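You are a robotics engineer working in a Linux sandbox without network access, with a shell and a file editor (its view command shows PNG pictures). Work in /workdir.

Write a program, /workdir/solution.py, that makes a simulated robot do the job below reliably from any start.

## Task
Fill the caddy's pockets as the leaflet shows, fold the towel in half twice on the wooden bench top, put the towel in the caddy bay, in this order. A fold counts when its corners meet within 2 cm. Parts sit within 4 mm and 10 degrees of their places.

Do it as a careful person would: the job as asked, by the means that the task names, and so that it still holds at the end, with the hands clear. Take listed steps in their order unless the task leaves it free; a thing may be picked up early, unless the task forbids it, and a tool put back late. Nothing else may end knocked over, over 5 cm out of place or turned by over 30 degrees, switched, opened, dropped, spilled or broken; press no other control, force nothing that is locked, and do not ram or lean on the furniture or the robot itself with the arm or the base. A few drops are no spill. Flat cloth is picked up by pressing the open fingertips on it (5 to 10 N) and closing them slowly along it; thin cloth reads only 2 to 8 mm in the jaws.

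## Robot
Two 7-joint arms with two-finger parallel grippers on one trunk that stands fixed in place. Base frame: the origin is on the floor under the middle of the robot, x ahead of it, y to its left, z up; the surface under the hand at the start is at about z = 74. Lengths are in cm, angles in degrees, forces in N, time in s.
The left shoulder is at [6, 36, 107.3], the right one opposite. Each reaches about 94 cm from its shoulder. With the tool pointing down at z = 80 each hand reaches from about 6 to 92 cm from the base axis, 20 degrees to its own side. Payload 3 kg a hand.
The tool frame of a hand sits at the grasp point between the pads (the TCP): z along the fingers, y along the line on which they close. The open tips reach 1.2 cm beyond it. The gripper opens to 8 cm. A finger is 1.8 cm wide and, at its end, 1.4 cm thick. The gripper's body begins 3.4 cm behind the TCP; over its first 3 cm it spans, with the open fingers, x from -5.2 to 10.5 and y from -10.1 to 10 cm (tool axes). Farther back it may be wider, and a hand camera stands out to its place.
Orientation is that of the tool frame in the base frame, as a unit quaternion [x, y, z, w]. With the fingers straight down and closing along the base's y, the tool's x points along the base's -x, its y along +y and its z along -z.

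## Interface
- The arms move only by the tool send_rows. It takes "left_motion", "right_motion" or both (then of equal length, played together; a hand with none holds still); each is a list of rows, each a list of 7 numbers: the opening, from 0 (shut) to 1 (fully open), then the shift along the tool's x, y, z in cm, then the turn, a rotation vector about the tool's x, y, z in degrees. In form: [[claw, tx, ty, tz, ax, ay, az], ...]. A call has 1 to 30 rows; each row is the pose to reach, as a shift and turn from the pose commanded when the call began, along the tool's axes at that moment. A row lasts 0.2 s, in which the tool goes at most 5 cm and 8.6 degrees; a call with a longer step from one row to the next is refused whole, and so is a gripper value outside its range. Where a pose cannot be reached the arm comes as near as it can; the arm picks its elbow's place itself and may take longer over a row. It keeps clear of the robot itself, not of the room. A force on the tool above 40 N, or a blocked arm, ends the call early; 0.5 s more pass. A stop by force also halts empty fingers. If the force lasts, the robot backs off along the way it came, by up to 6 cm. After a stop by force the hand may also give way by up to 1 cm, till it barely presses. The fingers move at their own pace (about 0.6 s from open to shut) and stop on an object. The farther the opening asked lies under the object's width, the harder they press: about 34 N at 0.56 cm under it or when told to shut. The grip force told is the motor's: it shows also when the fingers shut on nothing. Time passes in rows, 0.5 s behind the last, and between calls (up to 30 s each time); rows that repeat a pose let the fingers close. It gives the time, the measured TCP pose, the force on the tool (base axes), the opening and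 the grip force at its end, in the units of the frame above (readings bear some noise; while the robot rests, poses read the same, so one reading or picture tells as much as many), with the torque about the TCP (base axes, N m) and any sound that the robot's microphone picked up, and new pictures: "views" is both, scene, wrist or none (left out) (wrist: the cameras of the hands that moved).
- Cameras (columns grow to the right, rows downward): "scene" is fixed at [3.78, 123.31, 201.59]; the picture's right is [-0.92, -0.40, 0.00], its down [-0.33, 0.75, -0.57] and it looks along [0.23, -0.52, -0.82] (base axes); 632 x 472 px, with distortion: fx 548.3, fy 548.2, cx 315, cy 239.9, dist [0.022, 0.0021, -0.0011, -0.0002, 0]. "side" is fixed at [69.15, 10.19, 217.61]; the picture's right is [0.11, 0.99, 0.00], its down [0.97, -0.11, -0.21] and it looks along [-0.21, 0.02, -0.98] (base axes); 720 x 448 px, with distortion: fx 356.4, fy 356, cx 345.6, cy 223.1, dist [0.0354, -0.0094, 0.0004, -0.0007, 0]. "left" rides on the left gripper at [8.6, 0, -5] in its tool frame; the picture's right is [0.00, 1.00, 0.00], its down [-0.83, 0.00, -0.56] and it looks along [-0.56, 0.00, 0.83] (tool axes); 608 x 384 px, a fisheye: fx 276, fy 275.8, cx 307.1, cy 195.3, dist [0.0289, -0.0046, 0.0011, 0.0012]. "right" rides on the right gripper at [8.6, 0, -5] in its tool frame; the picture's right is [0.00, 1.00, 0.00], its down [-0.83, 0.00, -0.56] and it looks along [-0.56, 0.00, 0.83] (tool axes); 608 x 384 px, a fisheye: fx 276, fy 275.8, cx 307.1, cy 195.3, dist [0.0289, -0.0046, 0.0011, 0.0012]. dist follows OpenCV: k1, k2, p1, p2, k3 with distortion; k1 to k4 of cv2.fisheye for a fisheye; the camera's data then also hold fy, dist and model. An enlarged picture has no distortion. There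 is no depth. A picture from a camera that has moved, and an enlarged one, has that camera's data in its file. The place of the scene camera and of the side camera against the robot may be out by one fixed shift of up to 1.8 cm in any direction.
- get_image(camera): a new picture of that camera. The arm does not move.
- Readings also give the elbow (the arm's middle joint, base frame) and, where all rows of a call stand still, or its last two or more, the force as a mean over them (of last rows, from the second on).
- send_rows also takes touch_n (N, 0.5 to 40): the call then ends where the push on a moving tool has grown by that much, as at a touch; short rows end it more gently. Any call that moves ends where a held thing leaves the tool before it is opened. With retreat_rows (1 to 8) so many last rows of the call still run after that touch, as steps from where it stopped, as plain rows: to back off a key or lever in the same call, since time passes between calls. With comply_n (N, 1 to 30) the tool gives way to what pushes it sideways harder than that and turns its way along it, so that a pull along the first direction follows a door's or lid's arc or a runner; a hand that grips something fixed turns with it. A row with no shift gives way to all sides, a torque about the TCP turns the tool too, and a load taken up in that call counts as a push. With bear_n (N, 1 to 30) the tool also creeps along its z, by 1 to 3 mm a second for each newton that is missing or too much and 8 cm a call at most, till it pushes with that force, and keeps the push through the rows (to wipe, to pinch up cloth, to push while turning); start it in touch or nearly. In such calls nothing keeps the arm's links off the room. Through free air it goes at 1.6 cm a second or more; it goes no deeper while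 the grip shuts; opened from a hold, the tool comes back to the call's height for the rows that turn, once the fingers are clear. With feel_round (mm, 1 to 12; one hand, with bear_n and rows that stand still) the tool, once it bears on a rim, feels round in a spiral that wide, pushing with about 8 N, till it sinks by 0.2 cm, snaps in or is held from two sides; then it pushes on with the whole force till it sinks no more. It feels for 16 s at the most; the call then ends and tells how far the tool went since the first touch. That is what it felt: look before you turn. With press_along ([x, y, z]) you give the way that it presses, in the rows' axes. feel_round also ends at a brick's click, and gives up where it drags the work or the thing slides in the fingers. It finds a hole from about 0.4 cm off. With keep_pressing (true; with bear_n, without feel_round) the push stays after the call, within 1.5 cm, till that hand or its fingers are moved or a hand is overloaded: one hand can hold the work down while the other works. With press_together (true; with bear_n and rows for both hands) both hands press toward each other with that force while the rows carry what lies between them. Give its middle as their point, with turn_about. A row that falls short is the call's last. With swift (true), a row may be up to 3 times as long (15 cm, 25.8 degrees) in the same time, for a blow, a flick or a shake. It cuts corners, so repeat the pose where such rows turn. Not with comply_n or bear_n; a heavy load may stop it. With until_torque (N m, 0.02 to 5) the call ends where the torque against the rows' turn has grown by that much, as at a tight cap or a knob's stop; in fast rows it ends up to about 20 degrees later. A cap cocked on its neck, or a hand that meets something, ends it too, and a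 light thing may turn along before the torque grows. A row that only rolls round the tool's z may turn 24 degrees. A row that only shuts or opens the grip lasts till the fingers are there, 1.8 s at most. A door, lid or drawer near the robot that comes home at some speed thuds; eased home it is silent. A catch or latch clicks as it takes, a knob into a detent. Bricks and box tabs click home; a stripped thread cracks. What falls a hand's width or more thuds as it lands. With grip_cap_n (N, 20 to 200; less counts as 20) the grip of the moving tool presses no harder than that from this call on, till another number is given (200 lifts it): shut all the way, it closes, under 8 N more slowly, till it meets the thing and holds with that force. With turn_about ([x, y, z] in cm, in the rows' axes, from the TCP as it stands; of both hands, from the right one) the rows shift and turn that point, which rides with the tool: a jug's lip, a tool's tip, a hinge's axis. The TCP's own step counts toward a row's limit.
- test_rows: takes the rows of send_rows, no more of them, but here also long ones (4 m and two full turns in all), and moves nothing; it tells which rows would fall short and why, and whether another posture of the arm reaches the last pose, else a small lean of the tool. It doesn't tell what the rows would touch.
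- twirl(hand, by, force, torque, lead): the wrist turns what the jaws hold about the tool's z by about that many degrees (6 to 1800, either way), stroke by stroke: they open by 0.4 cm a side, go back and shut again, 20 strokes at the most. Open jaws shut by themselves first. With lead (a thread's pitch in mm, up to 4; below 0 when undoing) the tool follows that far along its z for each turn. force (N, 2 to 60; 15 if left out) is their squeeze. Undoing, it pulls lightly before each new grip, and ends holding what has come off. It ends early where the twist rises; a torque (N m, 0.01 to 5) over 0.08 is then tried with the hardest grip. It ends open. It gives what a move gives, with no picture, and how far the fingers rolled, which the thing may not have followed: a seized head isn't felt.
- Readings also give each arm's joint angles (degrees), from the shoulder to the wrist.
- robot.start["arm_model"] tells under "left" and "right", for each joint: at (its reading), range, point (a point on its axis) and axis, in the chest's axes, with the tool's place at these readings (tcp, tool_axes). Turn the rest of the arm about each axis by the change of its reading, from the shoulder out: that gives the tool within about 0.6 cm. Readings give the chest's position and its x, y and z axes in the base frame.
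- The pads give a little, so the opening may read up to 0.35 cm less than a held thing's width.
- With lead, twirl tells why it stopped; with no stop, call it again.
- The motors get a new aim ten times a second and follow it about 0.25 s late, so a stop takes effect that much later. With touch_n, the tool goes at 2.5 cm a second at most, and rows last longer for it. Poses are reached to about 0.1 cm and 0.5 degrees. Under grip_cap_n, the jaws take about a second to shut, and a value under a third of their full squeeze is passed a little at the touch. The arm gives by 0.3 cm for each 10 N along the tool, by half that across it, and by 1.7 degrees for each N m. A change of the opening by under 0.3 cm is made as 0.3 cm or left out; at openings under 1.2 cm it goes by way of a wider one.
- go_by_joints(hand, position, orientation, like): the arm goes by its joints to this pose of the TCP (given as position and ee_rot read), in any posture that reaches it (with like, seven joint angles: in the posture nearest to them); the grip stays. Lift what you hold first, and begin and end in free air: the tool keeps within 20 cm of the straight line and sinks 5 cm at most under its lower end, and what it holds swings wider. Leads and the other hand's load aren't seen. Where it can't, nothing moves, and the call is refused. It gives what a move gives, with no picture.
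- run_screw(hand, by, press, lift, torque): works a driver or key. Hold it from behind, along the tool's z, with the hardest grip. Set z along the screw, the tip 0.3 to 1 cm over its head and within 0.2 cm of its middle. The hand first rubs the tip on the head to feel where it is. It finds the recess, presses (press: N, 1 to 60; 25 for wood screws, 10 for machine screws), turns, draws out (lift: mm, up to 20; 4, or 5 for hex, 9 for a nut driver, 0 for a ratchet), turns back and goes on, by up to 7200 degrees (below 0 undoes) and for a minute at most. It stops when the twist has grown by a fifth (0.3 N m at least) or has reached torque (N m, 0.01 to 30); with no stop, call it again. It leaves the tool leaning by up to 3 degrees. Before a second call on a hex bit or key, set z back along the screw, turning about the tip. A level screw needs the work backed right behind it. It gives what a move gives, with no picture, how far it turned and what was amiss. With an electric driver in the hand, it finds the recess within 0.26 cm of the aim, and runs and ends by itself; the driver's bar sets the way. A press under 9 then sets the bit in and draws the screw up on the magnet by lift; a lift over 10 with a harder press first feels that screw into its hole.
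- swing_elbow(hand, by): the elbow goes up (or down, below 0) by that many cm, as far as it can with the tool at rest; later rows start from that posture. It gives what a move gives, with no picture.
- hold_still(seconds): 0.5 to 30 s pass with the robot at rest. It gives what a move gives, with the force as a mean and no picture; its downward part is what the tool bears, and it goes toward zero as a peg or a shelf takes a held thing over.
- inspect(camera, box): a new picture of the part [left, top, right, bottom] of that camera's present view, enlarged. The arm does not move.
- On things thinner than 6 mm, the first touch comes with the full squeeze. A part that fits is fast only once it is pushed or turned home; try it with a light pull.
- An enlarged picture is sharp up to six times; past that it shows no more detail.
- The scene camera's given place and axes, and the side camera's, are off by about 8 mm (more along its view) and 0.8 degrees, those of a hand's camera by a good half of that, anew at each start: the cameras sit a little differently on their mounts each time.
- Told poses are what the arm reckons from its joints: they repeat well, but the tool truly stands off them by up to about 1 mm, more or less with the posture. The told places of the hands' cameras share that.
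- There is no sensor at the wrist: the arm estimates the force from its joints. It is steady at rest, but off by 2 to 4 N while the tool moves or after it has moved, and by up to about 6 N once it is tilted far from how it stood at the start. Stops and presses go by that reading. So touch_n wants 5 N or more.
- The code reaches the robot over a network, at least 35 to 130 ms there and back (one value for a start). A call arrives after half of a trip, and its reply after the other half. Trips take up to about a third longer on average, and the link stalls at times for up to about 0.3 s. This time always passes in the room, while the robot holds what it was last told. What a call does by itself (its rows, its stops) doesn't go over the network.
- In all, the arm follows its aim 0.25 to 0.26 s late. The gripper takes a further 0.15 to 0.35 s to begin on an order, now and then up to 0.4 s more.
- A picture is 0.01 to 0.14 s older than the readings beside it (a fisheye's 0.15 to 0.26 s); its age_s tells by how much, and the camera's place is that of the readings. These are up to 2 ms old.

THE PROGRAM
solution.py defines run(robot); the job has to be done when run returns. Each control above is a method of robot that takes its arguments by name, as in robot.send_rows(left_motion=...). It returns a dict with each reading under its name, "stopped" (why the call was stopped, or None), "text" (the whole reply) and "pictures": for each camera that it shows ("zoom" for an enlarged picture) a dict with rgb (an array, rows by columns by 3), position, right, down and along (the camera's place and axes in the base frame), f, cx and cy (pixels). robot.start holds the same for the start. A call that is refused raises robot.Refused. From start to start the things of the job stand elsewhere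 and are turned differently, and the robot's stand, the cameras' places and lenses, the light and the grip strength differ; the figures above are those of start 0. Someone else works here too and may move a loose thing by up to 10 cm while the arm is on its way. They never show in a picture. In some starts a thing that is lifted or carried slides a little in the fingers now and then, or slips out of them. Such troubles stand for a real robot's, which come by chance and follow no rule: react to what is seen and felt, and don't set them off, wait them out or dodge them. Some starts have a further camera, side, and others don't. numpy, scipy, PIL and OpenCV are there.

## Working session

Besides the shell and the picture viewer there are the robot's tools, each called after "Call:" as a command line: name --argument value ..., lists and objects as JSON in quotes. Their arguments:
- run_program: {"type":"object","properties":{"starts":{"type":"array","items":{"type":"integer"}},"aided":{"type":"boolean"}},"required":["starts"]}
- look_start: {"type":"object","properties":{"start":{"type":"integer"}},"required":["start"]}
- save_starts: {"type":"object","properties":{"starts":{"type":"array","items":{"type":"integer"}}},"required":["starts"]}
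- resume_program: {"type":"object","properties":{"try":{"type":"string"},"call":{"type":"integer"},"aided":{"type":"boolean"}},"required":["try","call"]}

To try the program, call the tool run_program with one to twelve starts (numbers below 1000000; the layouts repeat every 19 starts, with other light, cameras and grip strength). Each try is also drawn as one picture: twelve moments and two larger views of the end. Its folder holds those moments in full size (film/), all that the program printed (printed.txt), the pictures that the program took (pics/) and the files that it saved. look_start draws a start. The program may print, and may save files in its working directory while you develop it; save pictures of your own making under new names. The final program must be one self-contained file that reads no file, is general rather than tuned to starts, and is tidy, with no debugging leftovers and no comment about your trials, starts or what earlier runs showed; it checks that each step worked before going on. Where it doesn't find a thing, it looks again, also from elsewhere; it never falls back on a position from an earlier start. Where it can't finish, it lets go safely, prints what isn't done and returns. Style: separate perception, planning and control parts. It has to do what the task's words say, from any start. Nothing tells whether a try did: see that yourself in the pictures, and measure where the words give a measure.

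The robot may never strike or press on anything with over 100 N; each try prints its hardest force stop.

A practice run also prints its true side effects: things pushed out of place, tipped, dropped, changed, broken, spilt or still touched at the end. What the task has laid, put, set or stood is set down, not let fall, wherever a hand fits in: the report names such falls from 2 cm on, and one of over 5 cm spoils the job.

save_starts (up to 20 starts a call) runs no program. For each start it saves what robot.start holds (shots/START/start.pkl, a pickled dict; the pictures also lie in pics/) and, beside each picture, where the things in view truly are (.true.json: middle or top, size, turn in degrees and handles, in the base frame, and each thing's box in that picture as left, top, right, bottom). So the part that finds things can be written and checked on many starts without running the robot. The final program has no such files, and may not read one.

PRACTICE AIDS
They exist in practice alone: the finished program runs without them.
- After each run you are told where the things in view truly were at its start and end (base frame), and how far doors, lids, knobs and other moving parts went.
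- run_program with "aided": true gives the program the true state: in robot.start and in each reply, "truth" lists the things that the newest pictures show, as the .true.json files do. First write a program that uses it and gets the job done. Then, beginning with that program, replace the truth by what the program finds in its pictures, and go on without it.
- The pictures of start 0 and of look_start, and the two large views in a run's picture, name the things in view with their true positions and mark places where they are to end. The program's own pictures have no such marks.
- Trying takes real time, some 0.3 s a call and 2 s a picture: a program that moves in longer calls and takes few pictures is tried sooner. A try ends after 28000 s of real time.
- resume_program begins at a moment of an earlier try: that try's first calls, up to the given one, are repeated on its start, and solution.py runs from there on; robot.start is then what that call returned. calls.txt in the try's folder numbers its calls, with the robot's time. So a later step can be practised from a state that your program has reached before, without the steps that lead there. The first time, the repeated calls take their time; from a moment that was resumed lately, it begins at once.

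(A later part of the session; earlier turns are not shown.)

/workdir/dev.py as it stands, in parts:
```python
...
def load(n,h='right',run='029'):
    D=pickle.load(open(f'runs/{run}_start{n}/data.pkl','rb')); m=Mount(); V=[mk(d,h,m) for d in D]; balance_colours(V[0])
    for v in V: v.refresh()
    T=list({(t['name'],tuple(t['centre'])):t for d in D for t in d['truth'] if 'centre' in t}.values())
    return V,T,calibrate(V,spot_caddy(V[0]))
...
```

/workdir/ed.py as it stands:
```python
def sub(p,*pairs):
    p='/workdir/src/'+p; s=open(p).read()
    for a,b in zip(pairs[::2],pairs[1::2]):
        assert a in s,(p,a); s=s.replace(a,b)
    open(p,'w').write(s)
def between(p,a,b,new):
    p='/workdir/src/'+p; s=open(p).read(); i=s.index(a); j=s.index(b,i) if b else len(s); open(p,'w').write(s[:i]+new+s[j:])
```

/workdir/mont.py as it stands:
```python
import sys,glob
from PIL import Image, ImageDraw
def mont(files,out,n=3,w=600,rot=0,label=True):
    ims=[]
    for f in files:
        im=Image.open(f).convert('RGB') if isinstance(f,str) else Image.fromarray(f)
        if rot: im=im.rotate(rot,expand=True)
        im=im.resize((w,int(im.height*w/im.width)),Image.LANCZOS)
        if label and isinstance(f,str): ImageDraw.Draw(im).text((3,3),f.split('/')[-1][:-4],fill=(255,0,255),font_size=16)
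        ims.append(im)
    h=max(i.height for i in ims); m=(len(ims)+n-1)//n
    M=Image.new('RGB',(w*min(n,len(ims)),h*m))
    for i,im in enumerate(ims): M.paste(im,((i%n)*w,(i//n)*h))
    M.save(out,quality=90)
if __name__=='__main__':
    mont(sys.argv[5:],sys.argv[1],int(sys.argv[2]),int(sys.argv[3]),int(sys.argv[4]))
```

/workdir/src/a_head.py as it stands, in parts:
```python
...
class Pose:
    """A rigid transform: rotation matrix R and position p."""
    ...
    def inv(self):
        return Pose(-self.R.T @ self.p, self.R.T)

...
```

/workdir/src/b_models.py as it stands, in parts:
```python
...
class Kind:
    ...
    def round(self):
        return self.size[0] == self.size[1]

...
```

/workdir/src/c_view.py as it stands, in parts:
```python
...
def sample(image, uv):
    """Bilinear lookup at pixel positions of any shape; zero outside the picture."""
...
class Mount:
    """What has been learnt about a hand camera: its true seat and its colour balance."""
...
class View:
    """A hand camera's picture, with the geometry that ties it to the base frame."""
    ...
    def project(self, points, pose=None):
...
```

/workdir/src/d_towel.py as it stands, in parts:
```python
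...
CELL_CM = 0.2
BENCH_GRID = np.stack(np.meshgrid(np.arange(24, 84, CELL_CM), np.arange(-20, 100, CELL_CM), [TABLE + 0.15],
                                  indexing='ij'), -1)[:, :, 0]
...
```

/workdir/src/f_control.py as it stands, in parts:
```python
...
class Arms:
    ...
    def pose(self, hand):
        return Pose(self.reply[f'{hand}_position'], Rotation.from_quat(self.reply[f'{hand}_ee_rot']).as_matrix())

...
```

```bash
cd /workdir && sed -n 1,175p src/d_find.py; sed -n 88,125p src/e_plan.py; grep -n "class Scene" -A32 src/*.py
```

```text
# ======================================================================================
# Perception: the caddy and the parts
# ======================================================================================

GROUND = np.stack(np.meshgrid(np.arange(22, 90, 0.5), np.arange(-75, 85, 0.5), [TABLE], indexing='ij'), -1)[:, :, 0]
PART_COLOURS = ('green', 'purple', 'yellow', 'red', 'blue')


@dataclass(eq=False)
class Part:
    kind: Kind
    pose: Pose
    sunk: float = 0.0           # how deep it stands in a hole
    quality: float = 0.0        # the share of its outline that the pictures bear out
    examined: bool = False      # it has been looked at from close by since it last moved

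    @property
    def solids(self):
        return self.kind.above(self.sunk)

    @property
    def centre(self):
        return self.pose(self.kind.middle)

    @property
    def tilt(self):
        return angle_between(self.pose.R[:, 2], Z)


@dataclass(eq=False)
class Scene:
    """What is known to stand on the benches."""
    caddy: Pose
    board: Pose = None
    leaflet: Pose = None
    bare: np.ndarray = None     # per cell of GROUND: was the bare bench seen there?
    clutter: np.ndarray = None  # per cell of GROUND: does something without a model stand there?
    parts: list = field(default_factory=list)

    def goal(self, pocket):
        """The pose of a pocket's part when it is home."""
        return self.caddy @ Pose((*pocket[1], CADDY_FLOOR), turn(Z, -90))

    def holds(self, pocket, part):
        """Does the part sit in this pocket, the right way round?"""
        distance, angle = self.goal(pocket).gap(part.pose)
        return part.kind is pocket[0] and distance < 0.45 and (part.tilt if part.kind.round else angle) < 10

    def is_filled(self, pocket):
        return any(self.holds(pocket, part) for part in self.parts)

    def is_home(self, part):
        return any(self.holds(pocket, part) for pocket in POCKETS)

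    def move_caddy(self, pose):
        """Take over a new pose of the caddy, with the parts that are in it."""
        for part in [part for part in self.parts if self.is_home(part)]:
            part.pose = pose @ self.caddy.inv() @ part.pose
        self.caddy = pose

    def fixtures(self):
        """The things that parts may rest on, as (solid, pose)."""
        return [(s, self.caddy) for s in CADDY_BODY] + [(s, self.board) for s in BOARD if self.board]

    def holes(self, kind):
        """Where a kind of part fits in: the middle of each hole's floor, and its depth."""
        holes = [(self.goal(pocket).p, FOAM_TOP - CADDY_FLOOR) for pocket in POCKETS if pocket[0] is kind]
        if kind is CELL and self.board:
            holes += [(self.board((*middle, BOARD_TOP)), BLOCK_TOP - BOARD_TOP) for middle in BLOCK_HOLES]
        return holes

    def height_under(self, points):
        """The height of the highest surface under some points."""
        heights = [TABLE]
        for solid, pose in self.fixtures():
            local, low, high = pose.inv()(points)[:, :2], solid.corners.min(0), solid.corners.max(0)
            if ((local > low[:2]) & (local < high[:2])).all(1).any():
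                heights.append(TABLE + high[2])
        return max(heights)


def slid(pose, x, pivot):
    """A pose shifted by x[:2] in the level plane and turned by x[2] (radians) about an upright axis."""
    spin = turn(Z, np.degrees(x[2]))
    return Pose(pivot + spin @ (pose.p - pivot) + (x[0], x[1], 0), spin @ pose.R)


def fit_on_level(solids, pose, pivot, views, reaches, spacing=0.3, inertia=0.5):
    """Fit a thing that keeps its height and tilt. With inertia it stays put where the views tell little."""
    cameras = [v.pose for v in views]
    x = fit_outlines(solids, lambda x: (slid(pose, x, pivot), cameras), 3, views, reaches, spacing,
                     lambda x: x * (1, 1, 4) * inertia)
    return slid(pose, x, pivot)


def from_above(view, colour, height=0.0):
    """A colour class resampled on the GROUND grid, at some height over the bench."""
    return sample(view.colour(colour), view.project(GROUND + height * Z))


def on_ground(grid, points):
    """Look up a GROUND grid at some points."""
    return sample(np.float32(grid), (np.asarray(points) - GROUND[0, 0])[..., 1::-1] * 2)


def largest_patch(mask):
    labels, count = ndimage.label(mask)
    return labels == 1 + np.argmax(np.bincount(labels.ravel())[1:]) if count else mask


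def match_pattern(layers, angles, least):
    """The level pose at which some GROUND grids agree best with their patterns (functions of x and y), or None."""
    offsets = GROUND[:97, :97] - GROUND[48, 48]
    best, pose = least, None
    for angle in angles:
        x, y, _ = np.moveaxis(offsets @ turn(Z, angle), -1, 0)
        score = sum(cv2.filter2D(grid, -1, np.float32(pattern(x, y)), borderType=cv2.BORDER_CONSTANT)
                    for grid, pattern in layers) / 4
        if score.max() > best:
            best, pose = score.max(), Pose(GROUND.reshape(-1, 3)[score.argmax()], turn(Z, angle))
    return pose


def spot_caddy(view):
    """A first pose of the caddy from one picture taken from above, or None."""
    def bay(x, y):
        return 2.0 * ((abs(x) < 15.3) & (abs(y) < 14.2)) - ((abs(x) < 17.5) & (abs(y) < 16.5)) - strip(x, y)

    def strip(x, y):
        return (abs(x) < 14.9) & (abs(y + 10) < 3.8)

    return match_pattern([(from_above(view, 'orange', CADDY_RIM), bay), (from_above(view, 'foam', FOAM_TOP), strip)],
                         range(0, 360, 3), least=300)


def find_board(views, caddy):
    """The pose of the spares board, which lies alongside the caddy, or None."""
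    def plate(x, y):
        return 2.0 * ((abs(x + 2) < 12.8) & (abs(y) < 4.5)) - ((abs(x + 2) < 15) & (abs(y) < 6))

    brown = np.mean([from_above(v, 'brown', BOARD_TOP) - from_above(v, 'wood', BOARD_TOP) for v in views], axis=0)
    brown[GROUND[..., 0] < BENCH_EDGE + 1] = 0
    guesses = [match_pattern([(brown, plate)], [heading(caddy.R[:, 0]) + a], least=40) for a in range(-20, 21, 4)]
    boards = [fit_on_level(BOARD[:1], guess, guess.p, views, (1.0, 0.6, 0.3), 0.6) for guess in guesses if guess]
    return max(boards, key=lambda board: outline_score(BOARD[:1], board, views)[0], default=None)


def find_leaflet(views, caddy):
    """The pose of the leaflet behind the caddy, or None."""
    white = np.max([from_above(v, 'white') for v in views], axis=0) > 0.5
    wood = np.max([from_above(v, 'wood') for v in views], axis=0) > 0.5
    behind = (GROUND[..., 0] > caddy.p[0] + 15.5) & (GROUND[..., 1] > caddy.p[1] - 24)
    points = GROUND[largest_patch(ndimage.binary_opening(white & ~wood & behind, iterations=2))]
    if len(points) < 400:
        return None
    front = points[:, 0].min()
    return Pose((front, points[points[:, 0] < front + 10, 1].min(), TABLE))


def map_benches(views, scene):
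    """Note where the benches are bare, and where things without a model stand on them."""
    scene.bare = np.max([from_above(v, c) for v in views for c in ('wood', 'glare', 'grey')], axis=0) > 0.5
    known = np.zeros(scene.bare.shape, bool)
    for solid, pose in scene.fixtures() + [(s, scene.leaflet) for s in LEAFLET if scene.leaflet]:
        local = pose.inv()(GROUND)[..., :2]
        known |= ((local > solid.corners.min(0)[:2] - 3) & (local < solid.corners.max(0)[:2] + 3)).all(-1)
    for part in scene.parts:
        known |= np.linalg.norm((GROUND - part.centre)[..., :2], axis=-1) < 6
    seen = np.max([sample(v.clear, v.project(GROUND)) for v in views], axis=0) > 0.5
    scene.clutter = ndimage.binary_opening(seen & ~scene.bare & ~known & (GROUND[..., 0] > BENCH_EDGE + 1), iterations=2)


def caddy_in_view(views, caddy, parts):
            size = 2 * int(round(margin / self.STEP)) + 1
            self.swollen.append(cv2.dilate(self.heights, cv2.getStructuringElement(cv2.MORPH_ELLIPSE, (size, size))))

    def _cells(self, points):
        cells = ((points[..., :2] - self.origin) / self.STEP).round().astype(int)
        return np.clip(cells, 0, np.array(self.heights.shape) - 1)

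    def _add(self, corners):
        (i0, j0), (i1, j1) = self._cells(corners.min(0)), self._cells(corners.max(0)) + 1
        xy = np.stack(np.mgrid[i0:i1, j0:j1], -1) * self.STEP + self.origin
        sides, faces = ConvexHull(corners[:, :2]).equations, ConvexHull(corners).equations
        faces = np.unique(faces[faces[:, 2] > 0.05].round(4), axis=0)
        top = (-(xy @ faces[:, :2].T + faces[:, 3]) / faces[:, 2]).min(-1)
        inside = (xy @ sides[:, :2].T + sides[:, 2] < 0.02).all(-1)
        self.heights[i0:i1, j0:j1] = np.maximum(self.heights[i0:i1, j0:j1], top * inside)

    def clearance(self, points):
        """How far some points keep clear as they come down from above; room below counts double."""
        i, j = self._cells(points).T
        best = 0.0
        for margin, heights in zip(self.MARGINS, self.swollen):
            room = 2.0 * (points[:, 2] - heights[i, j]).min()
            best = max(best, min(room, margin))
            if room < margin:
                break
        return best

    def lift_needed(self, points):
        """How far some points must rise to pass over everything with the widest margin."""
        i, j = self._cells(points).T
        return (self.swollen[-1][i, j] - points[:, 2]).max() + 1.0


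def flight(hand, start, end, relief, points):
    """The corners of a path that goes straight up, across just high enough, and straight down."""
    count = 2 + int(np.linalg.norm(end.p - start.p) / 1.5 + turn_between(hand, start, end) / 8)
    level = max(pose.p[2] + relief.lift_needed(pose(points)) for pose in [start] + steps_between(hand, start, end, count))
    return [pose.shifted(Z * max(level - pose.p[2], 0)) for pose in (start, end)] + [end]
src/d_find.py:33:class Scene:
src/d_find.py-34-    """What is known to stand on the benches."""
src/d_find.py-35-    caddy: Pose
src/d_find.py-36-    board: Pose = None
src/d_find.py-37-    leaflet: Pose = None
src/d_find.py-38-    bare: np.ndarray = None     # per cell of GROUND: was the bare bench seen there?
src/d_find.py-39-    clutter: np.ndarray = None  # per cell of GROUND: does something without a model stand there?
src/d_find.py-40-    parts: list = field(default_factory=list)
src/d_find.py-41-
src/d_find.py-42-    def goal(self, pocket):
src/d_find.py-43-        """The pose of a pocket's part when it is home."""
src/d_find.py-44-        return self.caddy @ Pose((*pocket[1], CADDY_FLOOR), turn(Z, -90))
src/d_find.py-45-
src/d_find.py-46-    def holds(self, pocket, part):
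src/d_find.py-47-        """Does the part sit in this pocket, the right way round?"""
src/d_find.py-48-        distance, angle = self.goal(pocket).gap(part.pose)
src/d_find.py-49-        return part.kind is pocket[0] and distance < 0.45 and (part.tilt if part.kind.round else angle) < 10
src/d_find.py-50-
src/d_find.py-51-    def is_filled(self, pocket):
src/d_find.py-52-        return any(self.holds(pocket, part) for part in self.parts)
src/d_find.py-53-
src/d_find.py-54-    def is_home(self, part):
src/d_find.py-55-        return any(self.holds(pocket, part) for pocket in POCKETS)
src/d_find.py-56-
src/d_find.py-57-    def move_caddy(self, pose):
src/d_find.py-58-        """Take over a new pose of the caddy, with the parts that are in it."""
src/d_find.py-59-        for part in [part for part in self.parts if self.is_home(part)]:
src/d_find.py-60-            part.pose = pose @ self.caddy.inv() @ part.pose
src/d_find.py-61-        self.caddy = pose
src/d_find.py-62-
src/d_find.py-63-    def fixtures(self):
src/d_find.py-64-        """The things that parts may rest on, as (solid, pose)."""
src/d_find.py-65-        return [(s, self.caddy) for s in CADDY_BODY] + [(s, self.board) for s in BOARD if self.board]
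```

```bash
cd /workdir && sed -n 1,135p src/c_view.py; cat runs/093_start49/pics/126_left.json; cat dev.py | head -30
```

```text
# ======================================================================================
# Perception: pictures, colours and outlines
# ======================================================================================

WOOD_RGB = vec(215, 192, 140)       # pictures are balanced so that the bench shows this colour


def ramp(value, low, high):
    return np.clip((value - low) / (high - low), 0, 1)


def band(value, *steps):
    return ramp(value, steps[0], steps[1]) * ramp(value, steps[3], steps[2])


def colour_map(rgb, name):
    """How much each pixel looks like a colour class, from 0 to 1."""
    r, g, b = np.moveaxis(rgb, -1, 0)
    top = rgb.max(-1)
    scale = top + 20
    chroma = (top - rgb.min(-1)) / scale
    if name == 'green':
        return ramp((g - np.maximum(r, b)) / scale, 0.04, 0.24)
    if name == 'blue':
        return ramp((b - r) / scale, 0.18, 0.42) * ramp((b - g) / scale, 0.08, 0.2) * ramp((g - r) / scale, -0.02, 0.06)
    if name == 'purple':
        return ramp((b - g) / scale, 0.1, 0.35) * ramp((r - g) / scale, 0.02, 0.1)
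    if name == 'yellow':
        return ramp((g - b) / (g + 20), 0.36, 0.52) * ramp(g / (r + 1), 0.68, 0.78) * ramp(g / (r + 1), 1.25, 1.1)
    if name == 'red':
        return ramp((r - g) / scale, 0.3, 0.55) * ramp((g - b) / scale, 0.12, 0.05) * ramp((r - b) / scale, 0.2, 0.4)
    if name == 'orange':
        return ramp((r - g) / scale, 0.2, 0.42) * ramp((g - b) / scale, 0.04, 0.1)
    if name == 'foam':
        return ramp(top, 170, 100) * ramp((r - b) / scale, 0.45, 0.15)
    if name == 'black':
        return ramp(top, 85, 45) * ramp(chroma, 0.5, 0.35)
    if name == 'white':
        return ramp(top, 90, 140) * ramp(chroma, 0.25, 0.14) * ramp((r - b) / scale, -0.05, 0.0)
    if name == 'grey':
        return ramp(top, 80, 110) * ramp(chroma, 0.25, 0.12)
    if name == 'brown':
        return band(g / (r + 1), 0.66, 0.72, 0.81, 0.86) * band(b / (g + 1), 0.6, 0.67, 0.85, 0.92) * ramp(r, 50, 80)
    if name == 'wood':
        return band(g / (r + 1), 0.8, 0.85, 0.96, 1.0) * band(b / (g + 1), 0.5, 0.58, 0.85, 0.92) * ramp(r, 60, 100)
    if name == 'glare':
        return ramp(np.minimum(r, g), 200, 220) * band(b / (g + 1), 0.5, 0.58, 0.92, 0.97)
    raise KeyError(name)


def sample(image, uv):
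    """Bilinear lookup at pixel positions of any shape; zero outside the picture."""
    flat = np.asarray(uv, np.float32).reshape(-1, 2)
    spare = -len(flat) % 1024
    grid = np.vstack([flat, np.zeros((spare + 1024, 2), np.float32)]).reshape(-1, 1024, 2)
    values = cv2.remap(image, grid, None, cv2.INTER_LINEAR)
    return values.reshape(-1, *image.shape[2:])[:len(flat)].reshape(*np.shape(uv)[:-1], *image.shape[2:])


@dataclass
class Mount:
    """What has been learnt about a hand camera: its true seat and its colour balance."""
    error: np.ndarray = field(default_factory=lambda: np.zeros(6))
    gain: np.ndarray = field(default_factory=lambda: np.ones(3))


class View:
    """A hand camera's picture, with the geometry that ties it to the base frame."""

    def __init__(self, picture, mount, tool, opening):
        self.raw, self.mount, self.tool, self.opening = picture['rgb'], mount, tool, opening
        u, _, vt = np.linalg.svd(np.array([picture['right'], picture['down'], picture['along']]).T)
        self.told = Pose(picture['position'], u @ vt)
        self.centre = vec(picture['cx'], picture['cy'])
        self.focal = vec(picture['f'], picture.get('fy', picture['f']))
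        self.fisheye = picture['dist'] if picture.get('model') == 'fisheye' else None
        self.refresh()

    def refresh(self):
        """Take over the mount's present calibration."""
        self.pose = self.told.nudged(self.mount.error)
        self.rgb = cv2.GaussianBlur((self.raw * self.mount.gain).astype(np.float32), (0, 0), 0.6)
        self.maps = {}

    def _bend(self, angle):
        return angle * np.polyval([*self.fisheye[::-1], 1], angle * angle)

    def project(self, points, pose=None):
        pose = pose or self.pose
        local = (np.asarray(points, float) - pose.p) @ pose.R
        xy, z = local[..., :2], local[..., 2:]
        if self.fisheye is None:
            return self.centre + self.focal * xy / np.maximum(z, 1e-3)
        radius = np.sqrt((xy * xy).sum(-1, keepdims=True)) + 1e-9
        return self.centre + self.focal * xy / radius * self._bend(np.minimum(np.arctan2(radius, z), 1.5))

    def rays(self, uv):
        xy = (np.asarray(uv, float) - self.centre) / self.focal
        if self.fisheye is None:
            return unit(np.concatenate([xy, np.ones_like(xy[..., :1])], -1)) @ self.pose.R.T
        radius = np.linalg.norm(xy, axis=-1, keepdims=True) + 1e-9
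        angles = np.linspace(0, 1.5, 300)
        angle = np.interp(radius, self._bend(angles), angles)
        return np.concatenate([xy / radius * np.sin(angle), np.cos(angle)], -1) @ self.pose.R.T

    def on_plane(self, uv, z):
        rays = self.rays(uv)
        return self.pose.p + rays * (z - self.pose.p[2]) / np.minimum(rays[..., 2:], -1e-3)

    def pixels_per_cm(self, point):
        return self.focal[0] / np.linalg.norm(point - self.pose.p)

    def region(self, points):
        """A mask of the pixels within the convex outline of some points."""
        mask = np.zeros(self.raw.shape[:2], np.float32)
        return cv2.fillConvexPoly(mask, cv2.convexHull(self.project(points).round().astype(np.int32)), 1.0)

    def without(self, things):
        """The same view with some things, each given by its corners, blanked out."""
        hidden = np.max([1 - self.clear] + [self.region(corners) for corners in things], axis=0)
        view = copy.copy(self)
        view.maps = {'clear': 1 - cv2.dilate(hidden, np.ones((5, 5)))}
        return view

    def colour(self, name):
        if name not in self.maps:
            self.maps[name] = colour_map(self.rgb, name).astype(np.float32) * self.clear
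        return self.maps[name]

    @property
    def clear(self):
        """1 where the picture shows the room, 0 where it shows the hand or lies outside the lens."""
        if 'clear' not in self.maps:
{"position": [46.91, 66.36, 114.02], "right": [1.0, -0.0017, 0.0016], "down": [-0.0021, -0.9509, 0.3095], "along": [0.001, -0.3095, -0.9509], "f": 276.0, "cx": 307.1, "cy": 195.3, "fy": 275.8, "dist": [0.0289, -0.0046, 0.0011, 0.0012], "model": "fisheye", "age_s": 0.234}import glob
for f in sorted(glob.glob('/workdir/src/*.py')): exec(compile(open(f).read(),f,'exec'))
from mont import mont
KN={'spare servo':SERVO,'grease pot':POT,'fuse case':FUSES,'spare motor':MOTOR,'purple cell':CELL,'battery pack':BATTERY}
def mk(d,h,m): return View(d['pictures'][h],m,Pose(d[h+'_position'],Rotation.from_quat(d[h+'_ee_rot']).as_matrix()),d[h+'_width'])
def draw(v,items,k=1,col=(0,255,255)):
    im=cv2.resize(v.raw,None,fx=k,fy=k,interpolation=cv2.INTER_CUBIC)
    for solids,pose in items:
        for s in solids:
            o=outline(s,pose,v,.15)
            if o is not None:
                for u in o[1]: cv2.circle(im,tuple(np.round((u+.5)*k-.5).astype(int)),0,col,-1)
    return im
def load(n,h='right',run='029'):
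    D=pickle.load(open(f'runs/{run}_start{n}/data.pkl','rb')); m=Mount(); V=[mk(d,h,m) for d in D]; balance_colours(V[0])
    for v in V: v.refresh()
    T=list({(t['name'],tuple(t['centre'])):t for d in D for t in d['truth'] if 'centre' in t}.values())
    return V,T,calibrate(V,spot_caddy(V[0]))
NS=(19,20,21,22,23,24,25,27,28,29,31,33)
def compare(parts,T):
    o=[]
    for p in parts:
        c=p.pose((p.kind.corners.min(0)+p.kind.corners.max(0))/2); t=min((t for t in T if KN.get(t['name']) is p.kind),key=lambda t:np.linalg.norm(c-t['centre']))
        o.append(f"{p.kind.name[:4]} e{np.linalg.norm(c-t['centre']):.2f} q{p.quality:.2f}"+(f" T{p.tilt:.0f}/{t['tilt']}" if t['tilt'] or p.tilt>1 else '')+(f" y{wrap(heading(p.pose.R[:,0])-t['yaw']):.0f}" if not p.kind.round else ''))
    return '; '.join(o)
def load_scene(n):
    V,T,caddy=load(n); sc=Scene(caddy,find_board(V,caddy),find_leaflet(V,caddy)); return V,T,sc
NK={k.name:k for k in KN.values()}
def saved_scene(n):
    c,b,l,bare,cl,ps=pickle.load(open(f'v/p{n}.pkl','rb')); return Scene(c,b,l,bare,cl,[Part(NK[k],p,s) for k,p,s in ps])
```

```bash
cd /workdir && cat >> src/d_towel.py <<'EOF'


def find_bench_edge(views, y_from, y_to):
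    """The x of the wooden bench's near edge, from views taken from over the bench; None if they don't show it."""
    strip = BENCH_GRID[:int(16 / CELL_CM), (BENCH_GRID[0, :, 1] > y_from) & (BENCH_GRID[0, :, 1] < y_to)] - 0.15 * Z
    edges = []
    for view in views:
        rgb = sample(view.rgb, view.project(strip))
        warmth = np.median(rgb[..., 0] - rgb[..., 2], axis=1)
        rise = ndimage.gaussian_filter1d(warmth, 1.5, order=1)
        top = int(rise.argmax())
        if rise[top] > 3 and view.pose.p[0] > strip[top, 0, 0] + 2:
            near = slice(max(top - 3, 0), top + 4)
            edges.append(np.average(strip[near, 0, 0], weights=np.maximum(rise[near], 0) ** 2))
    return float(np.median(edges)) if edges else None
EOF
cat > t25.py <<'EOF'
exec(open('dev.py').read())
import json
CAM=Pose((8.6,0,-5),np.array([[0,1,0],[-.829,0,-.559],[-.559,0,.829]]).T)
def view(f,m):
    j=json.load(open(f[:-4]+'.json')); j['rgb']=np.array(__import__('PIL.Image').Image.open(f).convert('RGB'))
    v=View(j,m,None,8.0); v.tool=v.told@CAM.inv(); return v
def state(run):
    p,R,leaf,bare,cl,wall,mounts=pickle.load(open(f'runs/{run}/state.pkl','rb')); return Pose(p,R),wall,Mount(*mounts['left'])
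if __name__=='__main__':
  for s in (38,39,40,41,42,43,46,47,48,49,52,53):
    caddy,wall,m=state(f'090_start{s}'); fs=sorted(glob.glob(f'runs/090_start{s}/pics/*_left.png'))
    V=[view(f,m) for f in fs]; V=[v for v in V if v.pose.p[2]>108 and v.pose.p[1]>wall+10][:8]
    print(s,caddy.p,[(lambda e:e and round(e,2))(find_bench_edge([v],wall+5,wall+45)) for v in V])
EOF
python t25.py
```

```text
38 [50.35  8.96 74.  ] [30.33, 30.47, 30.3, 30.31, 30.42, 30.14, 30.41, 30.24]
39 [50.42  8.95 74.  ] [30.4, 30.58, 30.43, 30.67, 30.18, 30.38, 30.48, 30.16]
40 [50.67  8.96 74.  ] [30.32, 30.46, 30.3, 30.54, 30.32, 30.15, 30.51, 30.27]
41 [50.35  9.06 74.  ] [30.22, 30.44, 30.22, 30.45, 29.97, 30.24, 30.35, 29.97]
42 [50.5   8.97 74.  ] [None, 30.37, 30.24, 30.11, 30.34, 30.18, 30.11, 30.14]
43 [50.64  9.14 74.  ] [30.45, 30.43, 30.4, 30.58, 30.27, 30.24, 30.43, 30.42]
46 [50.4  -1.07 74.  ] [30.31, 30.41, 30.21, 30.33, 30.32, 30.34, 38.79, None]
47 [50.73 18.91 74.  ] [30.29, 30.49, 30.42, 30.35, 30.24, 30.4, 30.44, 30.31]
48 [50.59  9.05 74.  ] [38.99, 30.36, 30.55, 30.37, 30.4, 32.74, None, 33.22]
49 [50.13  8.98 74.  ] [38.59, 30.29, 31.03, 30.54, 31.16, 37.42, None, 37.78]
52 [50.52 -0.99 74.  ] [None, 30.41, 30.63, 30.39, 30.62, 30.35, None, 35.87]
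53 [50.24  9.03 74.  ] [None, 30.38, 30.73, 30.41, 30.44, 33.34, None, 33.66]
```

```bash
cd /workdir && cp -r src old/src_ctx12 && python - <<'EOF'
from ed import *
# ---- perception
sub('d_towel.py', """        rgb = sample(view.rgb, view.project(strip))
        warmth = np.median(rgb[..., 0] - rgb[..., 2], axis=1)
        rise = ndimage.gaussian_filter1d(warmth, 1.5, order=1)
        top = int(rise.argmax())
        if rise[top] > 3 and view.pose.p[0] > strip[top, 0, 0] + 2:
            near = slice(max(top - 3, 0), top + 4)
            edges.append(np.average(strip[near, 0, 0], weights=np.maximum(rise[near], 0) ** 2))
    return float(np.median(edges)) if edges else None
""", """        rgb = sample(view.rgb, view.project(strip))
        rise = ndimage.gaussian_filter1d(np.percentile(rgb[..., 1] - rgb[..., 2], 65, axis=1), 1.5, order=1)
        top = int(rise.argmax())
        if rise[top] > 3 and view.pose.p[0] > strip[top, 0, 0] + 2:
            near = slice(max(top - 3, 0), top + 4)
            edges.append(np.average(strip[near, 0, 0], weights=np.maximum(rise[near], 0) ** 2))
    return edges
""", '''def find_bench_edge(views, y_from, y_to):
    """The x of the wooden bench's near edge, from views taken from over the bench; None if they don't show it."""''',
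'''def find_bench_edge(views, y_from, y_to):
    """The x of the wooden bench's near edge, by each of the views that show it from over the bench."""''')
EOF
sed -i 's/\[(lambda e:e and round(e,2))(find_bench_edge(\[v\],wall+5,wall+45)) for v in V\]/np.round(find_bench_edge(V,wall+5,wall+45),2)/' t25.py; python t25.py
```

```text
38 [50.35  8.96 74.  ] [30.38 30.57 30.35 30.36 30.46 30.19 30.45 30.28]
39 [50.42  8.95 74.  ] [30.43 30.64 30.45 30.72 30.22 30.4  30.52 30.18]
40 [50.67  8.96 74.  ] [30.34 30.54 30.31 30.58 30.34 30.18 30.54 30.31]
41 [50.35  9.06 74.  ] [30.35 30.55 30.28 30.52 30.14 30.32 30.41 30.12]
42 [50.5   8.97 74.  ] [39.3  30.45 30.37 30.2  30.41 30.24 30.19 30.23]
43 [50.64  9.14 74.  ] [30.45 30.46 30.41 30.6  30.29 30.27 30.45 30.44]
46 [50.4  -1.07 74.  ] [30.36 30.44 30.29 30.39 30.4  30.39 30.   30.34]
47 [50.73 18.91 74.  ] [30.32 30.48 30.44 30.38 30.25 30.43 30.46 30.33]
48 [50.59  9.05 74.  ] [38.56 30.38 30.63 30.39 30.43 30.38 30.38 30.52]
49 [50.13  8.98 74.  ] [37.37 30.28 30.97 30.38 31.15 30.44 30.27 30.77]
52 [50.52 -0.99 74.  ] [30.45 30.65 30.43 30.65 30.38 30.43 30.58]
53 [50.24  9.03 74.  ] [30.42 30.67 30.42 30.44 30.2  30.27 30.45]
```

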